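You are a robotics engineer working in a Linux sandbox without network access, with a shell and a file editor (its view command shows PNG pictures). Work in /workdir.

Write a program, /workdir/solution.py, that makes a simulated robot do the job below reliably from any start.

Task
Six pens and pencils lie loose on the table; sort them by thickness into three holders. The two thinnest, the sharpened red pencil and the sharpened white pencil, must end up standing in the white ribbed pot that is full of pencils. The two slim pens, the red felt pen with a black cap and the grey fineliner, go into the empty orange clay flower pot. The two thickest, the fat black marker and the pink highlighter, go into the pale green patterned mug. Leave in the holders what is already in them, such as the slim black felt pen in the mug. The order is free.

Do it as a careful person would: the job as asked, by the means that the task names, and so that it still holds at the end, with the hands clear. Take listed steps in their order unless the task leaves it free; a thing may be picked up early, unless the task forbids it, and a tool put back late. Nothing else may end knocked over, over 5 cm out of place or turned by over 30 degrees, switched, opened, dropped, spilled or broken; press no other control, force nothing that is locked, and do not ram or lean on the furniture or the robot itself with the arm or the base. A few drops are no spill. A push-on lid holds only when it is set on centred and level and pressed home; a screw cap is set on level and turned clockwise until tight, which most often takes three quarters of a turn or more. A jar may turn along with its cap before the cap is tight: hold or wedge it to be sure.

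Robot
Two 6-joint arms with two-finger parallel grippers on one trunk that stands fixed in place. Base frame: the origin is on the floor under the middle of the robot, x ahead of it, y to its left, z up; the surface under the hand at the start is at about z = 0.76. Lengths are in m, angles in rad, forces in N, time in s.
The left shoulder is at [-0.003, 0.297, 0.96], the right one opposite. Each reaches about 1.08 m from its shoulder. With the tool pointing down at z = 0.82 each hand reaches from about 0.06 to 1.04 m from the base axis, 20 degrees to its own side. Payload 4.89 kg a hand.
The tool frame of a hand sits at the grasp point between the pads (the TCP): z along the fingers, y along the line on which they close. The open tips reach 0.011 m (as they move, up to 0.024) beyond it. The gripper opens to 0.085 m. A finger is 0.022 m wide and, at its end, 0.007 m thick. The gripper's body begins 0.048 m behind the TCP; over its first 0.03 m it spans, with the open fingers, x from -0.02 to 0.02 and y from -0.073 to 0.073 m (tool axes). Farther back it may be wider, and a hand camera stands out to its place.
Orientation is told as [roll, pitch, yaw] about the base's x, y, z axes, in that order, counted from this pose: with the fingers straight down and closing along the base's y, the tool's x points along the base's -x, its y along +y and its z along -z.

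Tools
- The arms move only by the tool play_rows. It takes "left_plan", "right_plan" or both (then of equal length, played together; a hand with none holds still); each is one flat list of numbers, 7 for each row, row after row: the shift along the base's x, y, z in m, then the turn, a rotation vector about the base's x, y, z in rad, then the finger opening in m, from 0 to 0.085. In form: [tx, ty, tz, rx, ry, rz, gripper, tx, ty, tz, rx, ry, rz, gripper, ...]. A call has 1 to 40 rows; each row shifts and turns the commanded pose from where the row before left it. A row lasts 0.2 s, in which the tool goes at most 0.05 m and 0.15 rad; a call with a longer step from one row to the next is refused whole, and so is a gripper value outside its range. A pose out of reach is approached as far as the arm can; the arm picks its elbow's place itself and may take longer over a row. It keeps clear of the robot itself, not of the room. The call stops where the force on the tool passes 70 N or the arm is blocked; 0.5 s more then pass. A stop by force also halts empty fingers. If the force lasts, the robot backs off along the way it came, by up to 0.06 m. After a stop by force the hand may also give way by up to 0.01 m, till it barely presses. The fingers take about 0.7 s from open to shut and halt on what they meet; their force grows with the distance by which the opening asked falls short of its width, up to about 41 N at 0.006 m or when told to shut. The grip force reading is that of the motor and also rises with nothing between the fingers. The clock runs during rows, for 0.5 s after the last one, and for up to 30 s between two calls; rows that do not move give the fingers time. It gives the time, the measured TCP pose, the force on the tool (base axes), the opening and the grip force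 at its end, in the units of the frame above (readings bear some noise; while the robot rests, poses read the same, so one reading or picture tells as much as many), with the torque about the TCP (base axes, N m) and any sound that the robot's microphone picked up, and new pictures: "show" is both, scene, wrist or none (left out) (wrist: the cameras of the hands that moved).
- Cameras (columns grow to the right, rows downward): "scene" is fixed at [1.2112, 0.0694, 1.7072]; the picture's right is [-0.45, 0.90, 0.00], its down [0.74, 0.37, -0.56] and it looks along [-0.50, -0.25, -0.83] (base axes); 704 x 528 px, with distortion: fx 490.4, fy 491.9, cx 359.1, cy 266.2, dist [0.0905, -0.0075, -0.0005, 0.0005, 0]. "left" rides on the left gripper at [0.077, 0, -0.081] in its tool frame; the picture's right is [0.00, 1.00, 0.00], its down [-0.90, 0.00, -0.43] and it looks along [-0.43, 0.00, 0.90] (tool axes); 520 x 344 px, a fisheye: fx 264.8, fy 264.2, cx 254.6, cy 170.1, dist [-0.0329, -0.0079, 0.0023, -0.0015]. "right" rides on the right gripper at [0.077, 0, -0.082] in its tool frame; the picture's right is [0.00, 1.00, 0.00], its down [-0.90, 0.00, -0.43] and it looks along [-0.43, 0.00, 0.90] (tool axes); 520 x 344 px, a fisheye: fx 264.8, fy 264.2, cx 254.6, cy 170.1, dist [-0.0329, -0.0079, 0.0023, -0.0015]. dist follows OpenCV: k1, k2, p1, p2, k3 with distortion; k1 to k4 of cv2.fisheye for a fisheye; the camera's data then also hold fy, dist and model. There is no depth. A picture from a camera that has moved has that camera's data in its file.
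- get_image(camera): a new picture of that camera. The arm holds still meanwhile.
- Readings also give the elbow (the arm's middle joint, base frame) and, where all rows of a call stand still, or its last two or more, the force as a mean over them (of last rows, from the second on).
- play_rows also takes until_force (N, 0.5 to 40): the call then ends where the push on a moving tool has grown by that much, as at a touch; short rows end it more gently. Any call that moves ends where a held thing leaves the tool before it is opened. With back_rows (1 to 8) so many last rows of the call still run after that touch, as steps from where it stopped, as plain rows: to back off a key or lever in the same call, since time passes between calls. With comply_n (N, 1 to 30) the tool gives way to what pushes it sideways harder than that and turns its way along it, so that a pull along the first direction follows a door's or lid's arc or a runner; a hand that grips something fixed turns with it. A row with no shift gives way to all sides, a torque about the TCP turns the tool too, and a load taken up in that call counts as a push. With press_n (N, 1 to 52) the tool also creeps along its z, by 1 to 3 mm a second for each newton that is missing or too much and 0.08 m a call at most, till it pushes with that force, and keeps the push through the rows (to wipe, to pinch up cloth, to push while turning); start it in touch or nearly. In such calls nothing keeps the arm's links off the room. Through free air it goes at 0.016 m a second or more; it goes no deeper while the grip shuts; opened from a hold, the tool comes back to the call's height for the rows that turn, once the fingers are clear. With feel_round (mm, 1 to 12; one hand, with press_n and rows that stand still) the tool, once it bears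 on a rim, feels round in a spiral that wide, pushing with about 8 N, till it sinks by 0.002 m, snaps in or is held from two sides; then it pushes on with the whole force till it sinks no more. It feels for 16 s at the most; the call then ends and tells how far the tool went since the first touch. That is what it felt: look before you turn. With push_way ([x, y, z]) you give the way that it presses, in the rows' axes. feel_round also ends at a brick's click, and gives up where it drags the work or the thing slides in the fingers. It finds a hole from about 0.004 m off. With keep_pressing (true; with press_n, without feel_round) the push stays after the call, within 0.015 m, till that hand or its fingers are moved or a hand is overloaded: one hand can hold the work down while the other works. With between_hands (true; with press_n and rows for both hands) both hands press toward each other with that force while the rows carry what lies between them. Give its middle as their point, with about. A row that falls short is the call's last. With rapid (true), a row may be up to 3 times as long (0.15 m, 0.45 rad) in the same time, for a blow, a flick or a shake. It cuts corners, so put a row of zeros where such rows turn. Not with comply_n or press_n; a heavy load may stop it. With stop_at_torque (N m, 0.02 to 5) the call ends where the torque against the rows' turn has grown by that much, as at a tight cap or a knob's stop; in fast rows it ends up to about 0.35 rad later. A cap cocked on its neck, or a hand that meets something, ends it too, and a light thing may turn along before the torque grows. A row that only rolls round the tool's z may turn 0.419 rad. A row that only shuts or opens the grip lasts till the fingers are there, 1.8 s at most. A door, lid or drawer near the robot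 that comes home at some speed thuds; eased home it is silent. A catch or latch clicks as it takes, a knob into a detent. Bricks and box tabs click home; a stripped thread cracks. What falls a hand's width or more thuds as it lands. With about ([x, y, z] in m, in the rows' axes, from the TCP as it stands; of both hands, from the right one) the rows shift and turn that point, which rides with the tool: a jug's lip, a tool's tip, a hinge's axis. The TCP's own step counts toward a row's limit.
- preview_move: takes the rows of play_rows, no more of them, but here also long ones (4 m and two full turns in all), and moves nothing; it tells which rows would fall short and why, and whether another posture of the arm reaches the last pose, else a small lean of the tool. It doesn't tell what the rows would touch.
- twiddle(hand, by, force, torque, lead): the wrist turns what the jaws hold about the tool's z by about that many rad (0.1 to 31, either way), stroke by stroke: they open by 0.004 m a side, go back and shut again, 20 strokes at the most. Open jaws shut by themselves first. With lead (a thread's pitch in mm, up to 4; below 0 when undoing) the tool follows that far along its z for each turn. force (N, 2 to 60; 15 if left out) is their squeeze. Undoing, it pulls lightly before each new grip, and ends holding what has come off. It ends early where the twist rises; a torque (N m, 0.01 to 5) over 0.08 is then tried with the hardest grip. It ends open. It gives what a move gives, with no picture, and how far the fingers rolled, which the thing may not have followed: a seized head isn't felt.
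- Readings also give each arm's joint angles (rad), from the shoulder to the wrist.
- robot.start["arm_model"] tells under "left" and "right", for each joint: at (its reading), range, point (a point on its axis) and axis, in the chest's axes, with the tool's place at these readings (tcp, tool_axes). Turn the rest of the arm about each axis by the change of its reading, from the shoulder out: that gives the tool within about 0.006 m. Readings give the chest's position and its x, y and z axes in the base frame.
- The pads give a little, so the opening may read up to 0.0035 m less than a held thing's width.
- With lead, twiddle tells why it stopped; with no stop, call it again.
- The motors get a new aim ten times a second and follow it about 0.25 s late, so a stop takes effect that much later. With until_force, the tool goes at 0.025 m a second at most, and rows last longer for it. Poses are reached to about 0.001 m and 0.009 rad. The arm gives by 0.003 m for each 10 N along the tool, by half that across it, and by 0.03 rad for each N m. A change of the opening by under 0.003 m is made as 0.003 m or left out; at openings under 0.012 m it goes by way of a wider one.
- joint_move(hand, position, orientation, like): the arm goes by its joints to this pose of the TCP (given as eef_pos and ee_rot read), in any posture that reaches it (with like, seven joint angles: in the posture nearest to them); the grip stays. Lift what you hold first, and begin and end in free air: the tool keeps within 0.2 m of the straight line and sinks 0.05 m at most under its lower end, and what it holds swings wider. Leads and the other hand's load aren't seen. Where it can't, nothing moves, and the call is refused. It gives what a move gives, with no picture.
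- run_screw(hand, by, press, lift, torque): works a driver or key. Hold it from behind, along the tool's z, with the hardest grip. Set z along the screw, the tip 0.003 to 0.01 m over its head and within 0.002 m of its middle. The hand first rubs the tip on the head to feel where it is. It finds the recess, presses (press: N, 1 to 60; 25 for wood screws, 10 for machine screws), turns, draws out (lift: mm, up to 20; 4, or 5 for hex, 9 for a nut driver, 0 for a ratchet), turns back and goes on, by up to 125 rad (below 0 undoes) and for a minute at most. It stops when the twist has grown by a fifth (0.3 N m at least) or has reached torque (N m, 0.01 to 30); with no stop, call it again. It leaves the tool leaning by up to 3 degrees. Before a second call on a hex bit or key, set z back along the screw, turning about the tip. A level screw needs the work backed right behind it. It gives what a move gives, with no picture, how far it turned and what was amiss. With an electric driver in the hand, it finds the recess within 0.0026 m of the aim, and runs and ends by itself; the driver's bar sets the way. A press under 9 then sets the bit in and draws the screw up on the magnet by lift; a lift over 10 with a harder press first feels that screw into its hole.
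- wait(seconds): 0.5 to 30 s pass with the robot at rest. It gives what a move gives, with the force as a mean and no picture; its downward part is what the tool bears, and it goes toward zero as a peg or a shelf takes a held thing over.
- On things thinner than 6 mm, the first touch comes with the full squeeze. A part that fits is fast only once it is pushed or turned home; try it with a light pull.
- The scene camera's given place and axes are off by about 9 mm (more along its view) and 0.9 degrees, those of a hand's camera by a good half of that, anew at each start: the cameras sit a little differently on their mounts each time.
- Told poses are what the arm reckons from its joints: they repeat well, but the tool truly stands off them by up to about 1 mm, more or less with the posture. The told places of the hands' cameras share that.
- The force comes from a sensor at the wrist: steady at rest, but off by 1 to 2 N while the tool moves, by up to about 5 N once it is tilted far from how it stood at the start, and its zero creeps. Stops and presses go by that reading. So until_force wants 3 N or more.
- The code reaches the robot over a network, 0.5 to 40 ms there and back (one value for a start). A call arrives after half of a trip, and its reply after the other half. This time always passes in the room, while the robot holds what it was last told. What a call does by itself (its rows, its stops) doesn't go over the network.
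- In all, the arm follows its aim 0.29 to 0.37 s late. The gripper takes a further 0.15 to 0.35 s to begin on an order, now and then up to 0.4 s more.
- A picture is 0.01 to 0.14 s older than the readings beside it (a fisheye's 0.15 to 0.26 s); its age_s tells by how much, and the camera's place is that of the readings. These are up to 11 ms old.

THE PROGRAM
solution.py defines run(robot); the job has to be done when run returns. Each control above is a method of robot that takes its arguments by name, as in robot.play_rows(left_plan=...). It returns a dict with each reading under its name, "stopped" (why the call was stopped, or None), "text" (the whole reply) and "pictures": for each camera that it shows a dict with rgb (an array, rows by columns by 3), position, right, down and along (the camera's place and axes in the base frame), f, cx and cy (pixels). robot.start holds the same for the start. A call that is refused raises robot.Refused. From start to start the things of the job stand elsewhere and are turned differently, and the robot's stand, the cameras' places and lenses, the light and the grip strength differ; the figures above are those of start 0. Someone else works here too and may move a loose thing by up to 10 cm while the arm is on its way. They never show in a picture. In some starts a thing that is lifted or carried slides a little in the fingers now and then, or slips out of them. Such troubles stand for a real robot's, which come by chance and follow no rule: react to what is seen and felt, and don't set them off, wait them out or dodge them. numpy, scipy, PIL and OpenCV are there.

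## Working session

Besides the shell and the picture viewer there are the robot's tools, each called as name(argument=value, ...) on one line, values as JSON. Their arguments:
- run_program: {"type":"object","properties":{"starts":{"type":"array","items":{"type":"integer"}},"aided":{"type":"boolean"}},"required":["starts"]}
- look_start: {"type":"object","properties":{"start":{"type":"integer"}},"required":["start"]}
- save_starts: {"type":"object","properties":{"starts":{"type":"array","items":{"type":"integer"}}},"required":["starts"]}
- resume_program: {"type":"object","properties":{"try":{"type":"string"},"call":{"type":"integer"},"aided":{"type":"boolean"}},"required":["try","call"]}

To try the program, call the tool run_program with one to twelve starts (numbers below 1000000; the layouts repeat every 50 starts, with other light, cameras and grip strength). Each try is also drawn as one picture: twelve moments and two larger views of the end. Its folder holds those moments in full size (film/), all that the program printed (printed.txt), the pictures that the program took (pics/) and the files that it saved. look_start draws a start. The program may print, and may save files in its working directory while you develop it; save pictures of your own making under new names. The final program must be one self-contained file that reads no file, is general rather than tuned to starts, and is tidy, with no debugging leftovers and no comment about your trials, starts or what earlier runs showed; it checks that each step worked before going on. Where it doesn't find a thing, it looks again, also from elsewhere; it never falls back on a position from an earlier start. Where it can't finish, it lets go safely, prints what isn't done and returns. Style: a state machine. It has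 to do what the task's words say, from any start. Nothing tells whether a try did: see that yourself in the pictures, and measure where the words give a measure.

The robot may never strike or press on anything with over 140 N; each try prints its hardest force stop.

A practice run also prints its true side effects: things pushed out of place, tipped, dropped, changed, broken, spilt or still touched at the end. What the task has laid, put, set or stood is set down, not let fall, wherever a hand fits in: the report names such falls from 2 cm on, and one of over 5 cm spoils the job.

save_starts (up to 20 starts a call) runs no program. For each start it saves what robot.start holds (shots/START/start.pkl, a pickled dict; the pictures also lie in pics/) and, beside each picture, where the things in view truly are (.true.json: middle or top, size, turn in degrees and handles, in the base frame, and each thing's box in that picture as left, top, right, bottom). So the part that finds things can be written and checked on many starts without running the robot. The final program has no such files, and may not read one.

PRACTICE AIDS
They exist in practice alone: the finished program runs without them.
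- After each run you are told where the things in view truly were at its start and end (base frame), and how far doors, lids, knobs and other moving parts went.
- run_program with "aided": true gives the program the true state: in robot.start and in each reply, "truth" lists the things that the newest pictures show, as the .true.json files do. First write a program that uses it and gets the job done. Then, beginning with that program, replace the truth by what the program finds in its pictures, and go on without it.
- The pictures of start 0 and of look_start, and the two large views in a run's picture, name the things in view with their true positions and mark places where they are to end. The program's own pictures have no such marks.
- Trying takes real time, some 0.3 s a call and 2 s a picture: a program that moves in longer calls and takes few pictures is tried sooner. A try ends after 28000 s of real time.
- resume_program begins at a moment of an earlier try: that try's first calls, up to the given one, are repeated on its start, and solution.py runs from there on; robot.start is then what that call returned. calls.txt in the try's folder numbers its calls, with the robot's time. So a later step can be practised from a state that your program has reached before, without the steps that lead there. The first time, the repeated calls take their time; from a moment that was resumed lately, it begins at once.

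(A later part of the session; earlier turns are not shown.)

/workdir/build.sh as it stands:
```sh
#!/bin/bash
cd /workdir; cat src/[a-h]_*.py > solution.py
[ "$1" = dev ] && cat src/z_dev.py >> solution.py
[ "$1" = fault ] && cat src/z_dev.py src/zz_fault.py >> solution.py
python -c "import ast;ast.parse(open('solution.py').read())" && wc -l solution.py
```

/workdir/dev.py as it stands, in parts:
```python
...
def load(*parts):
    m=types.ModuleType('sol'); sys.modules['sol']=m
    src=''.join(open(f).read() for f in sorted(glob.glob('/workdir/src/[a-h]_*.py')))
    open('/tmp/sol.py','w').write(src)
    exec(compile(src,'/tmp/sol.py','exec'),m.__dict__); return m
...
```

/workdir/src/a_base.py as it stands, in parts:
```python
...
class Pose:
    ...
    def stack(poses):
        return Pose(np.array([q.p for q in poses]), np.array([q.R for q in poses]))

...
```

View /tmp/endA.png

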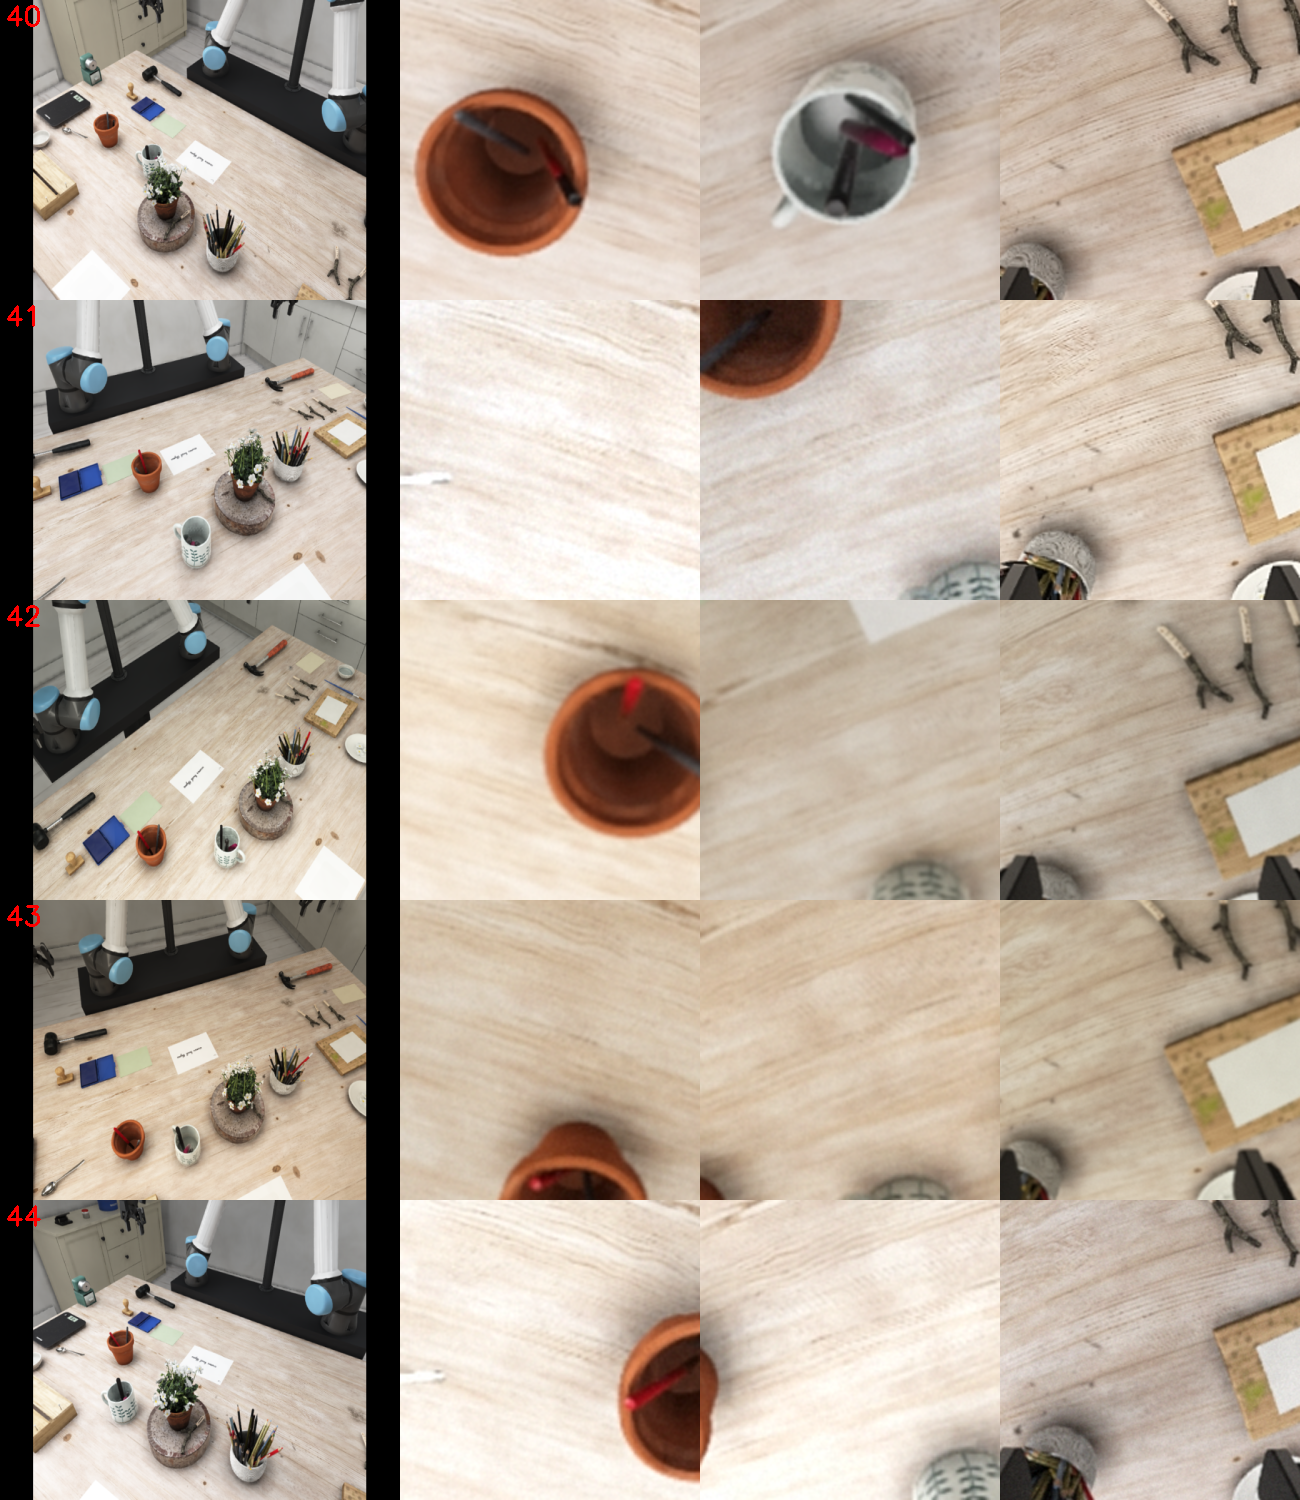

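View /tmp/endB.png

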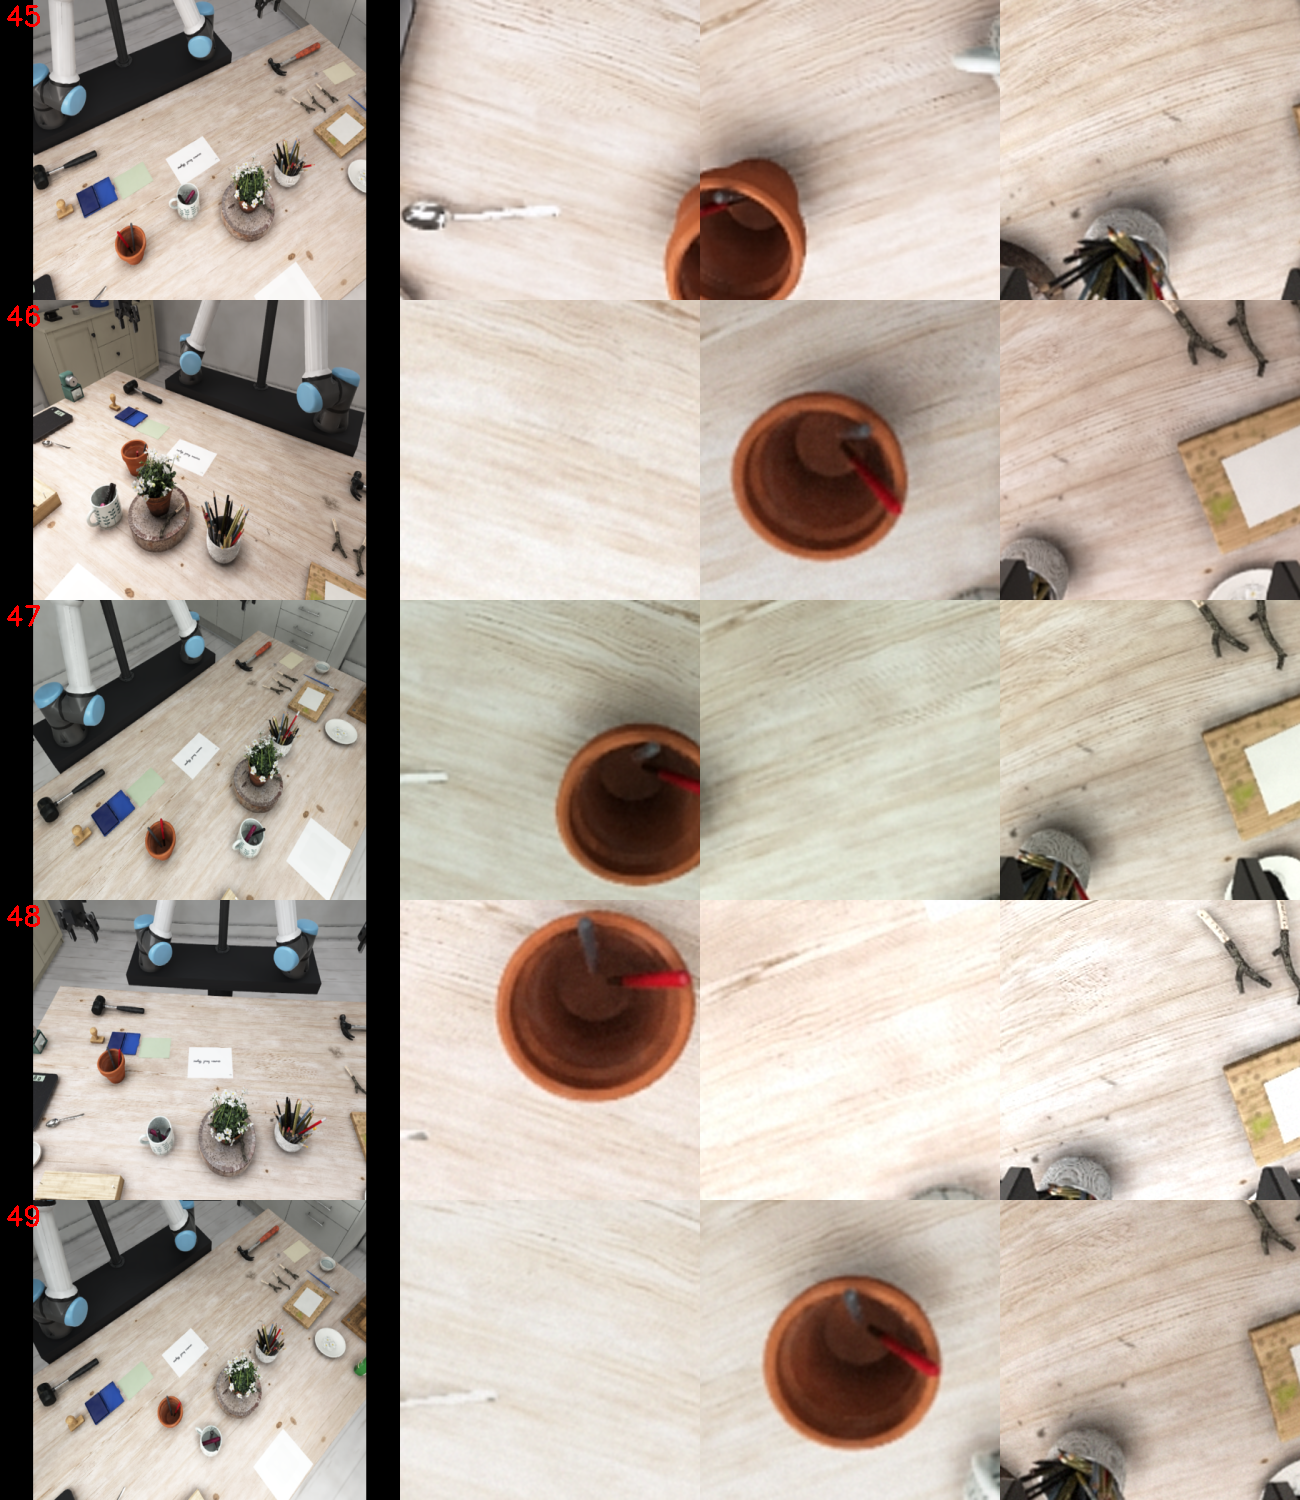

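```bash
cd /workdir; grep -n "^class Camera" -A45 solution.py | head -80; grep -n "^class Pen" -A22 solution.py | head -40; grep -n "Pen(" solution.py; cat runs/025_start47/pics/247_right.json | head -40
```

```text
328:class Camera:
329-    """What is learnt about a hand camera: its error on the mount, and the table's tint in it."""
330-    mount: np.ndarray = field(default_factory=lambda: np.zeros(6))
331-    tint: np.ndarray = field(default_factory=lambda: np.zeros(2))
332-
333-
334-class View:
335-    """One picture of a hand camera, with the geometry to look things up in it."""
336-
337-    def __init__(self, picture, opening, camera, load=()):
338-        self.rgb = np.asarray(picture["rgb"], np.float32)
339-        self.picture, self.opening, self.load = picture, opening, load
340-        self.focal = np.array([picture["f"], picture["fy"]])
341-        self.centre = np.array([picture["cx"], picture["cy"]])
342-        self.dist = np.asarray(picture["dist"], float)
343-        self.told = Pose(np.asarray(picture["position"], float),
344-                         np.stack([picture[axis] for axis in ("right", "down", "along")], 1))
345-        self.tool = Pose(self.told.p - self.told.R @ LENS_AXES.T @ LENS, self.told.R @ LENS_AXES.T)
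346-        self.remount(camera.mount)
347-        self.usable = self.unobstructed()
348-        red, green, blue = np.moveaxis(np.log(cv2.GaussianBlur(self.rgb, (0, 0), 0.6) + 8), 2, 0)
349-        rows, cols = self.usable.shape
350-        spots = self.ground(grid(np.arange(0, cols, 4), np.arange(0, rows, 4)).swapaxes(0, 1))
351-        table = (self.usable[::4, ::4] > 0) & (np.abs(spots[..., :2] - [0.7, 0.0]) < [0.5, 0.8]).all(-1)
352-        level = np.percentile(green[::4, ::4][table] if table.sum() > 200 else green, 65)
353-        self.table_pixels = self.rgb[::4, ::4][table & (np.abs(green[::4, ::4] - level) < 0.25)]
354-        # Log brightness, red over green and blue over green, each counted from the table's.
355-        self.shades = np.stack([green - level, red - green - camera.tint[0], blue - green - camera.tint[1]],
356-                               -1).astype(np.float32)
357-
358-    def remount(self, mount):
359-        self.origin = self.told.p + self.told.R @ mount[:3]
360-        self.axes = self.told.R @ Rotation.from_rotvec(mount[3:]).as_matrix()
361-
362-    def fisheye_radius(self, angle):
363-        return angle * np.polyval([*self.dist[3::-1], 1.0], angle ** 2)
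364-
365-    def project(self, points):
366-        """Pixels of points of the base frame; far outside for those out of the camera's sight."""
367-        local = (points - self.origin) @ self.axes
368-        off = np.hypot(local[..., 0], local[..., 1])
369-        angle = np.arctan2(off, local[..., 2])
370-        flat = local[..., :2] * (self.fisheye_radius(angle) / np.maximum(off, 1e-9))[..., None]
371-        return np.where((angle < 1.35)[..., None], flat * self.focal + self.centre, -1e4)
372-
373-    def rays(self, pixels):
594:class Pen:
595-    """A pen's axis points to its barrel's end, or to a pencil's point."""
596-    name: str
597-    length: float
598-    radius: float
599-    bands: tuple            # (from, to, colour), measured along the axis from the middle
600-    tails: tuple            # how far from the end to pinch: at the axis's far end, at its near end
601-    holder: Stand
602-    sharpened: bool = False
603-    likely: float = 0.62    # the match, seen from afar, that is worth a closer look
604-
605-
606-PENS = (
607-    Pen("pink highlighter", 0.095, 0.0077, ((-0.047, 0.047, "pink"),), (0.012, 0.012), MUG),
608-    Pen("black marker", 0.127, 0.0072, ((-0.063, 0.063, "black"),), (0.02, 0.02), MUG),
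609-    Pen("grey fineliner", 0.120, 0.0042, ((-0.060, 0.060, "grey"),), (0.018, 0.018), CLAY_POT),
610-    Pen("red felt pen", 0.121, 0.0045, ((-0.060, -0.027, "black"), (-0.024, 0.060, "red")), (0.018, 0.018),
611-        CLAY_POT),
612-    Pen("white pencil", 0.133, 0.0035, ((-0.066, -0.055, "yellow"), (-0.052, 0.050, "white")), (0.024, 0.016),
613-        PENCIL_POT, sharpened=True, likely=0.33),
614-    Pen("red pencil", 0.176, 0.0035, ((-0.069, 0.070, "red"),), (0.032, 0.03), PENCIL_POT, sharpened=True),
615-)
616-
607:    Pen("pink highlighter", 0.095, 0.0077, ((-0.047, 0.047, "pink"),), (0.012, 0.012), MUG),
608:    Pen("black marker", 0.127, 0.0072, ((-0.063, 0.063, "black"),), (0.02, 0.02), MUG),
609:    Pen("grey fineliner", 0.120, 0.0042, ((-0.060, 0.060, "grey"),), (0.018, 0.018), CLAY_POT),
610:    Pen("red felt pen", 0.121, 0.0045, ((-0.060, -0.027, "black"), (-0.024, 0.060, "red")), (0.018, 0.018),
612:    Pen("white pencil", 0.133, 0.0035, ((-0.066, -0.055, "yellow"), (-0.052, 0.050, "white")), (0.024, 0.016),
614:    Pen("red pencil", 0.176, 0.0035, ((-0.069, 0.070, "red"),), (0.032, 0.03), PENCIL_POT, sharpened=True),
{"position": [0.6686, -0.154, 1.1617], "right": [0.34, 0.9405, -0.0032], "down": [0.8495, -0.3056, 0.4301], "along": [0.4034, -0.149, -0.9027], "f": 264.8, "cx": 254.6, "cy": 170.1, "fy": 264.2, "dist": [-0.0329, -0.0079, 0.0023, -0.0015], "model": "fisheye", "age_s": 0.2}
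```

```bash
cd /workdir; python3 - <<'E'
import cv2,glob,json,numpy as np
T={40:((.761,-.229),(.849,.238)),41:((.932,-.186),(.849,.288)),42:((.945,-.225),(.899,.238)),43:((.922,-.239),(.849,.238)),44:((.935,-.191),(.849,.288)),
45:((.74,-.072),(.849,.388)),46:((.987,-.172),(.849,.238)),47:((.985,-.169),(.849,.288)),48:((.956,-.221),(.899,.288)),49:((.931,-.139),(.849,.338))}
def proj(j,p):
    l=(np.array(p)-j['position'])@np.stack([j['right'],j['down'],j['along']],1)
    if j.get('model')=='fisheye':
        o=np.hypot(*l[:2]);a=np.arctan2(o,l[2]);r=a*np.polyval([*j['dist'][3::-1],1],a*a);xy=l[:2]*r/o
    else:
        xy=l[:2]/l[2];r2=xy@xy;xy=xy*(1+j['dist'][0]*r2+j['dist'][1]*r2*r2)
    return xy*[j['f'],j['fy']]+[j['cx'],j['cy']],np.linalg.norm(l)
def crop(f,p,half):
    j=json.load(open(f[:-3]+'json'));uv,d=proj(j,p);s=int(2*half*j['f']/d)
    return cv2.resize(cv2.getRectSubPix(cv2.imread(f),(s,s),tuple(map(float,uv))),(280,280),interpolation=cv2.INTER_CUBIC)
rows=[]
for d in sorted(glob.glob('runs/02[45]_start*')):
    s=int(d[-2:]);mug,pot=T[s]
    r=sorted(glob.glob(d+'/pics/*_right.png'))[-4:]
    l=sorted(glob.glob(d+'/pics/*_left.png'))[-8:]
    end=sorted(glob.glob(d+'/film/*.png'))[-1]
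    sj=json.load(open(sorted(glob.glob(d+'/pics/*_scene.json'))[0]))
    e=cv2.imread(end);k=400/528
    uv,dd=proj(sj,(*pot,.86));uv=uv*k+[(640-704*k)/2,0];sz=int(.28*sj['f']*k/dd)
    c=cv2.resize(cv2.getRectSubPix(e,(sz,sz),tuple(map(float,uv))),(280,280),interpolation=cv2.INTER_CUBIC)
    row=np.hstack([crop(r[1],(*mug,.83),.09),c,crop(l[1],(*pot,.86),.13),crop(l[2],(*pot,.86),.13),crop(l[3],(*pot,.86),.13)])
    cv2.putText(row,str(s),(5,25),0,0.9,(0,0,255),2);rows.append(row)
cv2.imwrite('/tmp/endA2.png',np.vstack(rows[:5]));cv2.imwrite('/tmp/endB2.png',np.vstack(rows[5:]))
E
```

```text
(no output)
```

View /tmp/endA2.png

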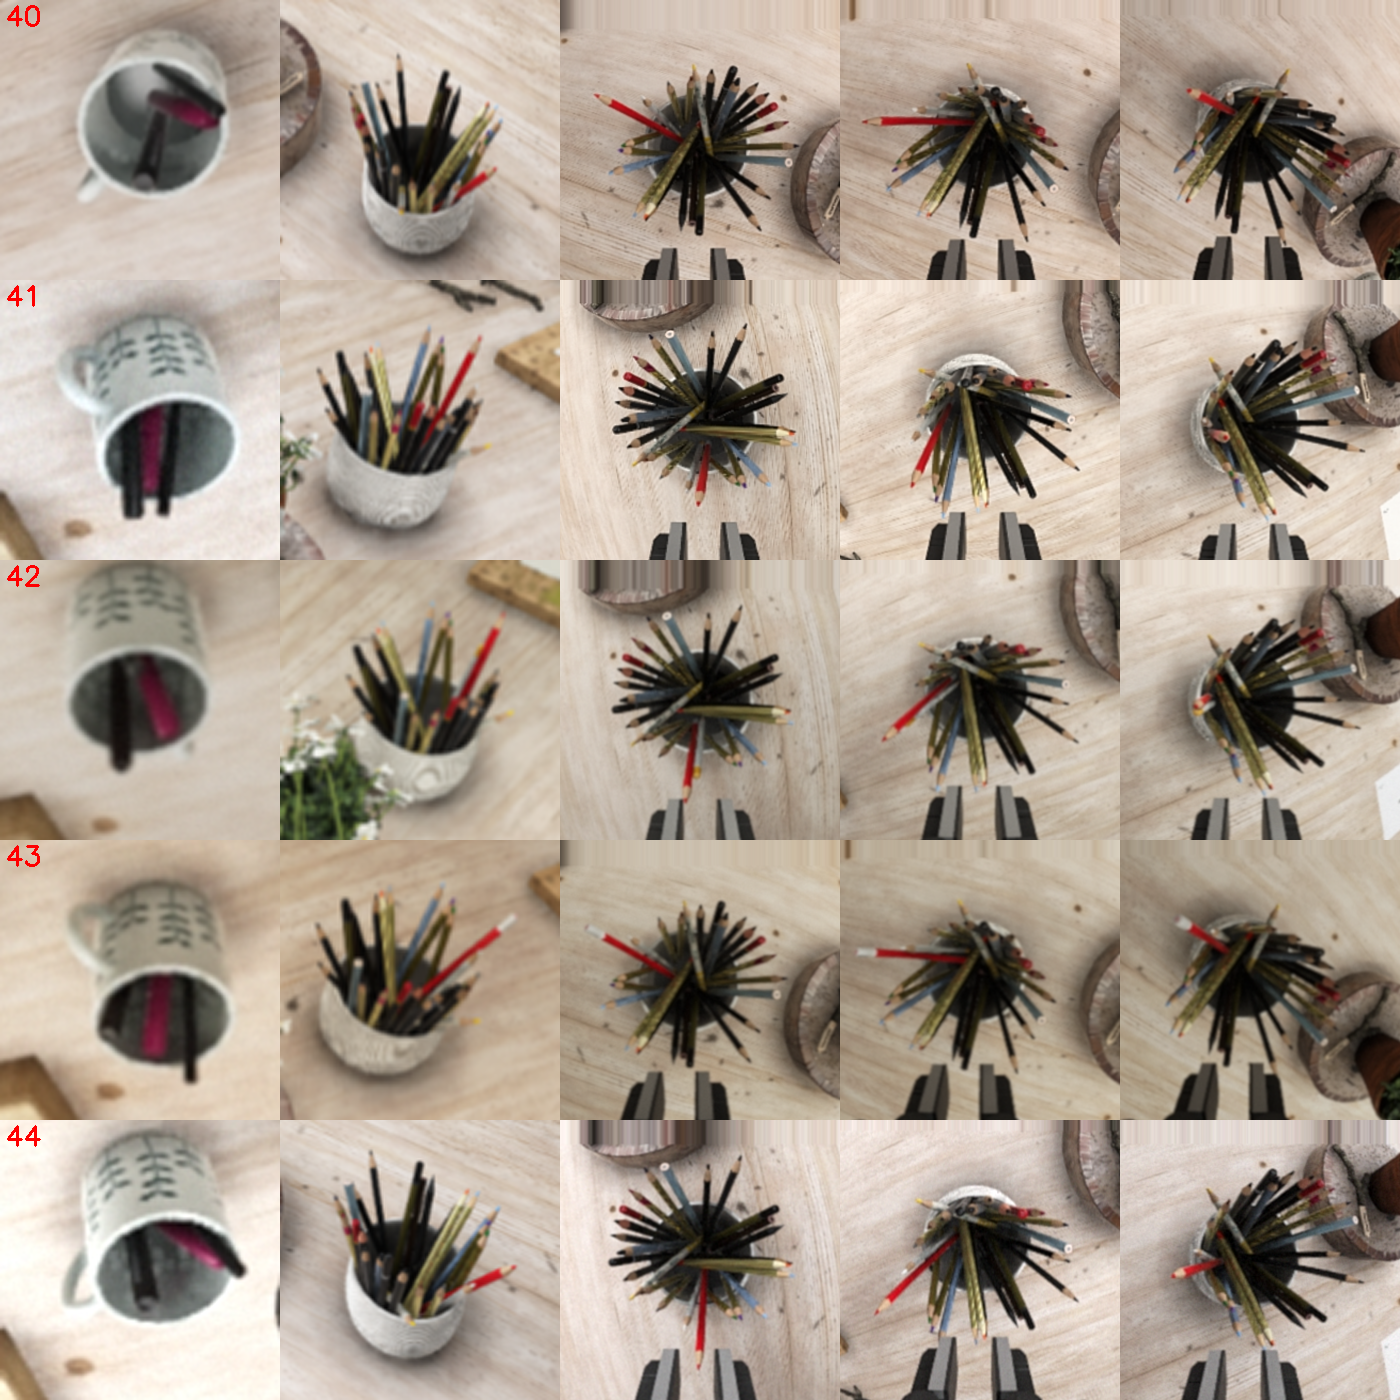

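View /tmp/endB2.png

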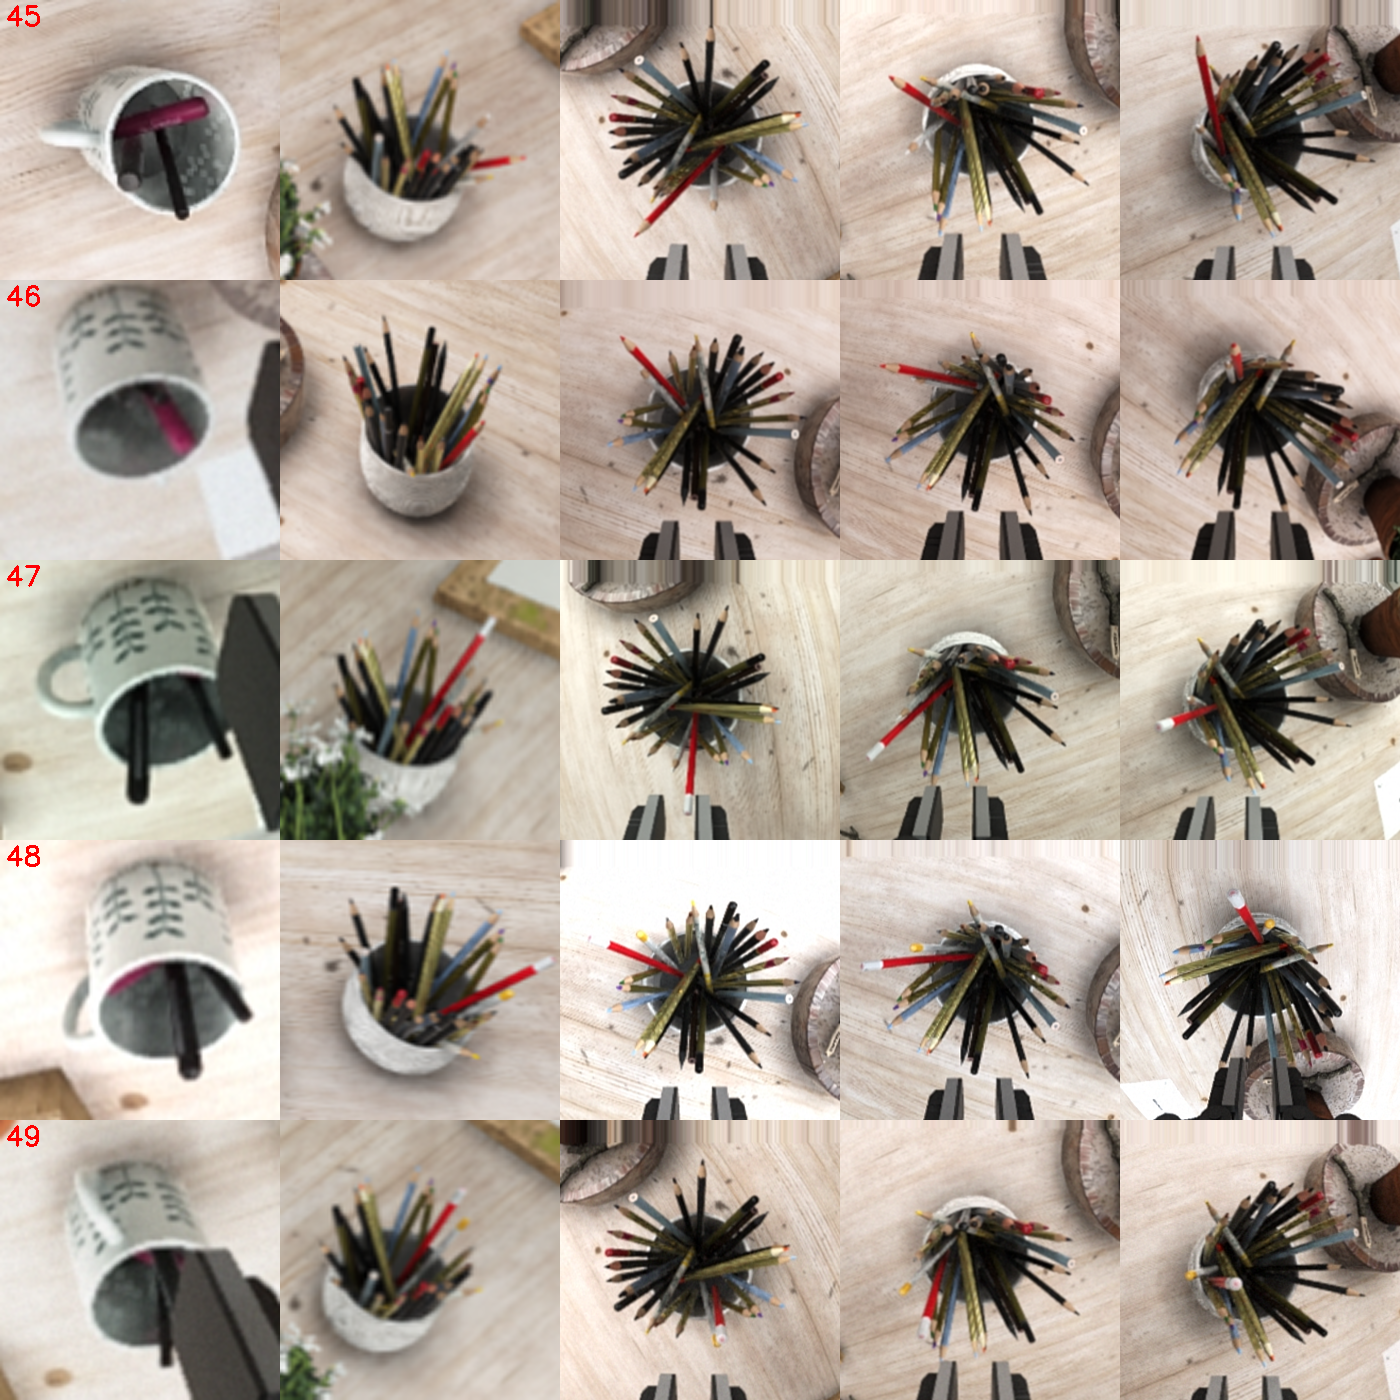

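```bash
cd /workdir; grep -n "^class Stand" -A45 solution.py | head -90; grep -n "def free_lines" -B3 -A75 solution.py; ls; ls shots | head -60 | tr '\n' ' '
```

```text
549:class Stand:
550-    """An upright thing on the table; a holder also has a rim. Heights count from the table."""
551-    name: str
552-    colour: str
553-    profile: tuple          # (height, radius) where it shows its colour
554-    body: tuple             # (radius, height) of the cylinder that hides what lies behind it
555-    outline: tuple          # (radius, height) of cylinders that hold it and all that sticks out of it
556-    rim: float = 0.0        # height of the opening
557-    inner: float = 0.0      # radii of the opening, of the rim's outside and of the flat floor
558-    outer: float = 0.0
559-    floor: float = 0.0
560-
561-    @property
562-    def top(self):
563-        return max(height for _, height in self.outline)
564-
565-    def room(self, height):
566-        """Inner radius at a height."""
567-        return np.interp(height, [FLOOR_HEIGHT, self.rim], [self.floor, self.inner])
568-
569-    def wall_gap(self, offsets):
570-        """Distance to the wall, and to a handle wherever that may be, from points counted from its foot."""
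571-        radius, height = np.hypot(offsets[..., 0], offsets[..., 1]), offsets[..., 2]
572-        inward = self.room(height) - radius
573-        return np.minimum(*(np.hypot(np.maximum(np.maximum(inward, radius - wide), 0), np.maximum(height - high, 0))
574-                            for wide, high in ((self.outer, self.rim), self.outline[0])))
575-
576-    def shows(self, xy, points, eye):
577-        """Which points in or over the holder are not hidden from the eye by its wall."""
578-        rise = np.maximum(TABLE_Z + self.rim - points[..., 2:], 0.0)
579-        crossing = points + (eye - points) * rise / np.maximum(eye[2] - points[..., 2:], 1e-3)
580-        return (rise[..., 0] == 0) | (np.linalg.norm(crossing[..., :2] - xy, axis=-1) < self.inner - 0.002)
581-
582-
583-PLANT = Stand("potted plant", "leaf green", ((0.15, 0.05), (0.18, 0.055)), (0.09, 0.2), ((0.135, 0.06), (0.12, 0.27)))
584-PENCIL_POT = Stand("white ribbed pot", "pencils", ((0.07, 0.048), (0.085, 0.05)), (0.055, 0.13),
585-                   ((0.056, 0.08), (0.095, 0.185)), rim=0.079, inner=0.050, outer=0.055, floor=0.043)
586-CLAY_POT = Stand("clay pot", "clay", ((0.015, 0.034), (0.055, 0.044), (0.095, 0.055)), (0.048, 0.1),
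587-                 ((0.057, 0.1), (0.062, 0.13)), rim=0.099, inner=0.047, outer=0.0555, floor=0.025)
588-MUG = Stand("mug", "pale green", ((0.06, 0.044), (0.085, 0.044), (0.098, 0.044)), (0.046, 0.1),
589-            ((0.084, 0.088), (0.06, 0.135)), rim=0.098, inner=0.040, outer=0.045, floor=0.030)
590-STANDS = (PLANT, CLAY_POT, PENCIL_POT, MUG)
591-
592-
593-@dataclass(frozen=True)
594-class Pen:
1026-    return 2 * pen.radius + 0.008
1027-
1028-
1029:def free_lines(pen, contents):
1030-    """Lines down to a holder's floor, as feet, axes and costs: all of the clearest, ever fewer of the rest."""
1031-    holder = pen.holder
1032-    feet, ups = standing_lines(holder, 0.003, (5, 9, 13, 18, 24))
1033-    at_rim = feet + ups * (holder.rim - FLOOR_HEIGHT) / ups[:, 2:]
1034-    foot_gap, rim_gap = (holder.room(p[:, 2]) - np.hypot(p[:, 0], p[:, 1]) - pen.radius for p in (feet, at_rim))
1035-    fits = (foot_gap > 0.002) & (rim_gap > 0.005)
1036-    feet, ups, at_rim, foot_gap, rim_gap = (a[fits] for a in (feet, ups, at_rim, foot_gap, rim_gap))
1037-    flank = unit(np.cross(ups, UP))
1038-    crowding = np.max([sum(contents.at(contents.crowding, feet + pen.radius * side + height * ups)
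1039-                           for height in np.arange(0.004, 0.2, 0.005))
1040-                       for side in (flank, -flank, np.cross(ups, flank), np.cross(flank, ups))], 0)
1041-    # Let go, a pen tips over until it meets the rim; if it meets it sidelong, it slides on along it.
1042-    ahead, sidelong = dot(at_rim, np.cross(UP, flank)), dot(at_rim, flank)
1043-    topple = np.sqrt(holder.inner ** 2 - sidelong ** 2) - ahead - pen.radius
1044-    cost = 0.5 * crowding + shortfall(foot_gap, 0.008) + 2 * shortfall(rim_gap, 0.013)
1045-    cost += 10 * topple + 2.5 * (sidelong / holder.inner) ** 2
1046-    ranked = np.argsort(cost)[:np.sum(cost < cost.min() + 5.0)]
1047-    chosen = ranked[np.unique(np.geomspace(1, len(ranked), 8000).astype(int)) - 1]
1048-    return feet[chosen], ups[chosen], cost[chosen]
1049-
1050-
1051-def plan_berths(body, hand, grip, xy, contents, lines, columns):
1052-    """The ways in which this hand can stand the gripped pen on one of the lines, best first."""
1053-    holder, opening = grip.pen.holder, release_opening(grip.pen)
1054-    sides = heading(np.radians(np.arange(0, 360, 15.0)))
1055-    feet, ups, cost = (np.repeat(part, len(sides), 0) for part in lines)
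1056-    feet, sides = on_table(xy) + feet, np.tile(sides, (len(lines[0]), 1))
1057-    sides = unit(sides - dot(sides, ups)[:, None] * ups)
1058-    poses = grip.pose(feet, -ups, sides)
1059-    fingers = hand_balls(opening)
1060-    fingers = fingers[fingers[:, 2] > -0.04]
1061-    offsets = poses.carry(fingers[:, :3]) - on_table(xy)
1062-    slack = body.arms[hand].solve(poses)[1]
1063-    rough = cost + 3 * shortfall((holder.wall_gap(offsets) - fingers[:, 3]).min(1), 0.01) + 100 * (slack < 0.04)
1064-    rough += shortfall((contents.at(contents.distance, offsets) - fingers[:, 3]).min(1), 0.008)
1065-    short_list = np.argsort(rough)[:5000]
1066-    poses, feet, ups, sides, cost, slack = (part[short_list] for part in (poses, feet, ups, sides, cost, slack))
1067-
1068-    depths = (holder.top + 0.012 - FLOOR_HEIGHT) / ups[:, 2]
1069-    centres, radii, _ = body.balls(hand, poses, opening, NO_LOAD)
1070-    offsets = centres - on_table(xy)
1071-    wall = (holder.wall_gap(offsets) - radii).min(1)
1072-    gaps = contents.at(contents.distance, offsets) - radii
1073-    touch = np.where(np.abs(offsets[..., :2]).max(-1) < contents.SPAN, gaps, 1.0).min(1)
1074-    room = body.clearance(hand, poses, columns, opening, NO_LOAD)
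1075-    for share in (0.5, 1.0):
1076-        raised = poses.shifted(share * depths[:, None] * ups)
1077-        room = np.minimum(room, body.clearance(hand, raised, columns, opening, grip.balls))
1078-        slack = np.minimum(slack, body.arms[hand].solve(raised)[1])
1079-    cost = cost + 3 * shortfall(wall, 0.01) + shortfall(touch, 0.008) + 2 * shortfall(room, 0.035)
1080-    cost = np.where((wall > 0.002) & (room > 0.008) & (slack > 0.04), cost + shortfall(slack, 0.2), np.inf)
1081-    return [Berth(feet[i], ups[i], sides[i], depths[i], cost[i]) for i in np.argsort(cost)[:40] if cost[i] < np.inf]
1082-
1083-
1084-def camera_poses(target, outward, distances, aim):
1085-    """Poses, of all rolls, whose camera sees the target along a ray given in the tool frame."""
1086-    def frames(rays, rolls):
1087-        first = unit(np.cross(rays, [0.0, 1.0, 0.0]))
1088-        side = np.cos(rolls)[..., None] * first + np.sin(rolls)[..., None] * np.cross(rays, first)
1089-        return np.stack([side, np.cross(rays, side), rays], -1)
1090-
1091-    index, rolls, distances = np.array(list(product(range(len(outward)), np.radians(np.arange(0, 360, 20.0)),
1092-                                                    distances))).T
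1093-    outward = outward[index.astype(int)]
1094-    axes = frames(-outward, rolls) @ frames(unit(aim), np.array(0.0)).T
1095-    return Pose(target + outward * distances[:, None] - axes @ LENS, axes), outward, distances
1096-
1097-
1098-# ---------------------------------------------------------------------------------- the pen in the fingers
1099-
1100-SHADE_WEIGHTS = np.array([1.0, 3.0, 3.0], np.float32)
1101-LIGHTING = np.array([1.2, 0.25, 0.25])        # how far light and shadow can shift a pen's shades
1102-
1103-
1104-def unlike(difference, scale):
build.sh
cams.pkl
dev.py
ed.py
mosaic.py
mounts.pkl
pics
potfit.py
potgeo.py
potp.pkl
potseg.pkl
potseg2.pkl
r3.py
recal.pkl
runs
shots
solution.py
src
start0
t_aim.py
t_cal.py
t_cal2.py
t_cal3.py
t_cal4.py
t_cal5.py
t_col.py
t_far.py
t_feas.py
t_fin.py
t_h.py
t_held.py
t_hull.py
t_lines.py
t_mem.py
t_mv.py
t_new.py
t_pen.py
t_pen2.py
t_pen3.py
t_plan.py
t_pot.py
t_prof.py
t_rim.py
t_stand.py
t_sum.py
t_x.py
t_y.py
t_z.py
truth.py
v
variants.py
0 1 10 11 12 13 14 15 16 17 18 19 2 20 21 22 23 24 25 26 27 28 29 3 30 31 32 33 34 35 36 37 38 39 4 5 6 7 8 9 
```

```bash
cd /workdir; python3 - <<'E'
import json,glob
f=sorted(glob.glob('shots/*/pics/*scene*.true.json')+glob.glob('shots/*/*scene*.true.json'))[0]
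print(f)
j=json.load(open(f))
it=j if isinstance(j,list) else j.get('things',j)
for t in (it if isinstance(it,list) else it.items()):
    s=json.dumps(t)
    if any(k in s for k in ('pencil','goal','mug','clay')): print(s[:330])
E
```

```text
shots/0/pics/000_scene.true.json
{"name": "pencil with a red lead", "centre": [0.452, 0.099, 0.764], "size": [0.176, 0.007, 0.007], "yaw": 125.0, "tilt": 0, "foot_top_z": [0.76, 0.767], "box": [475, 252, 547, 263]}
{"name": "pencil pot", "top": [0.899, 0.238, 0.767], "size": [0.067, 0.067], "yaw": -90.0}
{"name": "pencil with a white lead", "centre": [0.71, 0.109, 0.763], "size": [0.133, 0.007, 0.007], "yaw": -172.0, "tilt": 0, "foot_top_z": [0.76, 0.767], "box": [473, 322, 487, 378]}
{"name": "mug with a seedling pattern", "centre": [0.821, -0.221, 0.809], "size": [0.128, 0.092, 0.098], "yaw": -20.0, "tilt": 0, "foot_top_z": [0.76, 0.858], "box": [291, 283, 345, 344]}
{"name": "new clay pot", "centre": [0.83, -0.497, 0.81], "size": [0.11, 0.11, 0.1], "yaw": -55.0, "tilt": 0, "foot_top_z": [0.76, 0.86], "box": [171, 239, 227, 298]}
```

```bash
cd /workdir; ls runs/024_start40/pics | grep png | sed -n 52,75p | tr '\n' ' '; echo; sed -n 38,90p runs/025_start45/calls.txt | tr '\n' ';'; echo; ls runs/025_start45/pics | grep png | sed -n 20,55p | tr '\n' ' '; grep -n "def feel" -A22 solution.py; grep -n "def lower" -A42 solution.py
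```

```text
164_right.png 168_left.png 170_left.png 172_left.png 175_left.png 177_left.png 179_left.png 181_left.png 187_left.png 190_left.png 192_left.png 201_left.png 204_left.png 206_left.png 208_left.png 210_left.png 212_left.png 214_left.png 220_left.png 223_left.png 225_left.png 234_left.png 236_left.png 238_left.png 
38 69.6 s play_rows;39 77.2 s play_rows;40 78.5 s play_rows;41 80.6 s play_rows;42 82.3 s play_rows;43 84.2 s play_rows;44 84.3 s get_image;45 86.5 s play_rows;46 86.5 s get_image;47 88.7 s play_rows;48 88.7 s get_image;49 96.8 s play_rows;50 96.8 s get_image;51 98.4 s play_rows;52 98.5 s get_image;53 99.7 s play_rows;54 102.4 s play_rows;55 103.5 s play_rows;56 104.8 s play_rows;57 104.8 s get_image;58 106.5 s play_rows;59 109.7 s play_rows;60 109.8 s get_image;61 113.2 s play_rows;62 113.3 s get_image;63 114.5 s play_rows;64 119.4 s play_rows;65 120.5 s play_rows;66 123.1 s play_rows;67 124.9 s play_rows;68 124.9 s get_image;69 128.4 s play_rows;70 128.5 s get_image;71 129.7 s play_rows;72 137.0 s play_rows;73 138.3 s play_rows;74 140.4 s play_rows;75 142.1 s play_rows;76 144.6 s play_rows;77 144.7 s get_image;78 147.0 s play_rows;79 147.1 s get_image;80 148.9 s play_rows;81 148.9 s get_image;82 151.8 s play_rows;83 151.9 s get_image;84 154.2 s play_rows;85 154.3 s get_image;86 156.1 s play_rows;87 156.1 s get_image;88 161.2 s play_rows;89 161.2 s get_image;90 162.8 s play_rows;
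055_right.png 057_right.png 060_right.png 063_right.png 065_right.png 071_right.png 075_right.png 077_right.png 084_right.png 087_right.png 096_right.png 098_right.png 100_right.png 102_right.png 105_right.png 107_right.png 109_right.png 112_right.png 117_right.png 121_right.png 123_right.png 131_right.png 134_right.png 136_right.png 138_right.png 140_right.png 146_right.png 149_right.png 152_right.png 160_right.png 162_right.png 164_right.png 168_left.png 170_left.png 172_left.png 174_left.png 310:    def feel(self, hand, target, way, past):
311-        """Creeps along a direction to a pose, and a little past it, until the tool meets something.
312-
313-        Tells whether it met anything, and how far short of the pose it ended.
314-        """
315-        near, end = target.shifted(-0.006 * way), target.shifted(past * way)
316-        rows = np.vstack([self.rows(hand, [self.pose(hand), near], 0.005), self.rows(hand, [near, end], 0.0015)])
317-        touched = not self.play(hand, rows, until_force=3.0)
318-        return touched, (target.p - self.pose(hand).p) @ way
319-
320-    def set_fingers(self, hand, opening):
321-        self.opening[hand] = float(np.clip(opening, 0.0, WIDE_OPEN))
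322-        self.play(hand, np.zeros((1, 6)))
323-
324-
325-# ---------------------------------------------------------------------------------- pictures
326-
327-@dataclass
328-class Camera:
329-    """What is learnt about a hand camera: its error on the mount, and the table's tint in it."""
330-    mount: np.ndarray = field(default_factory=lambda: np.zeros(6))
331-    tint: np.ndarray = field(default_factory=lambda: np.zeros(2))
332-
1523:    def lower(self):
1524-        """Lets the pen down until it touches the holder's floor."""
1525-        holder, berth = self.pen.holder, self.berth
1526-        _, short = self.body.feel(self.hand, berth.pose(self.grip), -berth.up, 0.012)
1527-        if self.holds_pen() and short < 0.02:
1528-            return self.release
1529-        self.contents[holder].felt_at(berth.foot + short * berth.up - on_table(self.stands[holder]))
1530-        self.body.move(self.hand, [berth.entry(self.grip)], 0.015)
1531-        raise Blocked(f"the {self.pen.name} did not reach the holder's floor")
1532-
1533-    def release(self):
1534-        """Opens the fingers a little and draws them off along the pen."""
1535-        grip = self.grip
1536-        self.let_go(release_opening(self.pen))
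1537-        self.body.move(self.hand, [self.berth.pose(grip, 0.045)], 0.008)
1538-        self.body.move(self.hand, [self.berth.entry(grip)], 0.03)
1539-        return self.confirm
1540-
1541-    def confirm(self):
1542-        """The pen is placed if it shows in the holder and does not lie beside it."""
1543-        holder = self.pen.holder
1544-        views = self.examine(holder)
1545-        if views is not None and not self.find_near(views, self.stands[holder]) \
1546-                and self.contents[holder].newcomer(self.pen) > (CERTAIN if self.slipped else ARRIVED):
1547-            self.placed.add(self.pen)
1548-        return self.choose
1549-
1550-    def put_back(self):
1551-        """Lays the pen down where it was taken."""
1552-        self.failed_picks.append(self.pick)
1553-        self.go(self.grasp.shifted((self.grip.reach + 0.02) * UP))
1554-        self.body.feel(self.hand, self.grasp, -UP, 0.004)
1555-        self.let_go(self.pick.opening)
1556-        self.rise(LOOK_HEIGHT)
1557-        self.find_near([self.look()], self.grasp.p[:2])
1558-        return self.choose
1559-
1560-    def set_down(self):
1561-        """The last resort: lowers the pen on the spot until something bears it, and lets go."""
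1562-        here = self.body.pose(self.hand)
1563-        self.body.feel(self.hand, Pose(on_table(here.p), here.R), -UP, 0.004)
1564-        self.let_go(release_opening(self.pen))
1565-        self.rise(LOOK_HEIGHT)
```

```bash
cd /workdir; cp solution.py /tmp/final_clean.py; cmp solution.py runs/025_start49/solution.py && echo same; ./build.sh dev; cat src/z_dev.py | head -90
```

```text
same
1660 solution.py


# ======================================================================== development only
import pickle as _pickle, time as _time, traceback as _tb
class _Spy:
    def __init__(self, robot):
        self._r, self.start, self.Refused, self.n, self.calls, self.state = robot, robot.start, robot.Refused, 0, [], ''
    def __getattr__(self, name):
        f = getattr(self._r, name)
        def call(**k):
            self.n += 1
            r = f(**k)
            self.calls.append(dict(n=self.n, name=name, state=self.state, stopped=r.get('stopped'), truth=r.get('truth'),
                                   reading={a: b for a, b in r.items() if a.startswith(('left_', 'right_', 'clock'))},
                                   text=r['text'] if name != 'get_image' and ('sound' in r['text'] or 'thud' in r['text'] or r.get('stopped')) else None))
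            return r
        return call
_NOTES = []
def _noted(f, fmt):
    def g(*a, **k):
        r = f(*a, **k); t = fmt(r, *a)
        if t: _NOTES.append(t)
        return r
    return g
Likeness.refit = _noted(Likeness.refit, lambda r, s, v: f"give {((r[0].angle - s.grip.angle) * s.grip.reach + r[0].reach - s.grip.reach) * 1e3:.1f} y {r[0].tip[1] * 1e3:.1f} m {r[1]:.2f}")
Contents.newcomer = _noted(Contents.newcomer, lambda r, *a: f"new {r:.2f}")
fit_rim = _noted(fit_rim, lambda r, h, v, near, w=0: f"rim {r[1]:.2f} off {np.linalg.norm(r[0] - near) * 1e3:.1f}" if w in (0.014, 0.004) else None)
Body.feel = _noted(Body.feel, lambda r, *a: f"short {r[1] * 1e3:.1f}{'' if r[0] else ' UNTOUCHED'}")
_find = TableMap.find
def _find_noted(self, pen, least, before=None, misses=()):
    r = _find(self, pen, 0.0, before, misses)
    if r: _NOTES.append(f"{pen.name.split()[-1]}:{r.score:.2f}" + ('' if r.score >= least else f"(no {np.round(r.xy, 2)})"))
    return r if r and r.score >= least else None
TableMap.find = _find_noted
class _Dev(Job):
    def __init__(self, robot):
        Job.__init__(self, robot); self.log = []; self.lines = []; self.count = 0
    def say(self, text, loud=False):
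        self.lines.append(f"[{self.robot.n}|{self.body.reading['clock']:.0f}s] {text}")
        if loud: print(self.lines[-1])
    def look(self):
        v = Job.look(self); P = self.body.pose(self.hand)
        self.log.append(dict(n=self.robot.n, state=self.robot.state, hand=self.hand, pen=self.pen and self.pen.name,
            pic={k: x for k, x in v.picture.items() if k != 'rgb'}, width=v.opening, load=v.load, pose=(v.tool.p, v.tool.R),
            grip=self.grip and (self.grip.angle, self.grip.reach, self.grip.slant), stands={k.name: x for k, x in self.stands.items()},
            berth=self.berth and (self.berth.foot, self.berth.side, self.berth.up), truth=self.robot.calls[-1]['truth']))
        return v
    def release(self):
        if self.robot.start.get('truth') and self.pen.sharpened: self.robot.state = 'lower'; self.look(); self.robot.state = 'release'
        return Job.release(self)
    def step(self, state):
        self.robot.state = state.__name__; t = _time.process_time(); self.count += 1
        nxt = Job.step(self, state); extra = ' '.join(_NOTES); _NOTES.clear()
        if state.__name__ == 'plan' and self.pick: extra = f"{self.hand} a{np.degrees(self.pick.grip.angle):.0f} end{self.pick.end} skew{self.pick.skew}"
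        if state.__name__ == 'survey': extra += ' ' + str({k.name: np.round(x, 3).tolist() for k, x in self.stands.items()})
        if state.__name__ == 'carry' and self.berth: extra = f"cost {self.berth.cost:.2f} up {np.round(self.berth.up, 2)}"
        self.say(f"{state.__name__} {self.pen and self.pen.name} -> {nxt and nxt.__name__} ({_time.process_time() - t:.1f}s) {extra}")
        return nxt
def run(robot):
    spy = _Spy(robot); job = _JOB(spy)
    try:
        job.run()
    except Exception:
        print(_tb.format_exc()[-1500:])
    finally:
        open('trace.txt', 'w').write('\n'.join(job.lines) + '\n')
        _pickle.dump(dict(looks=job.log, calls=spy.calls, cams={h: (c.mount, c.tint) for h, c in job.cameras.items()}), open('dev.pkl', 'wb'))
        print('states', job.count, 'tries', [job.tries[p] for p in PENS])
_JOB = _Dev
```

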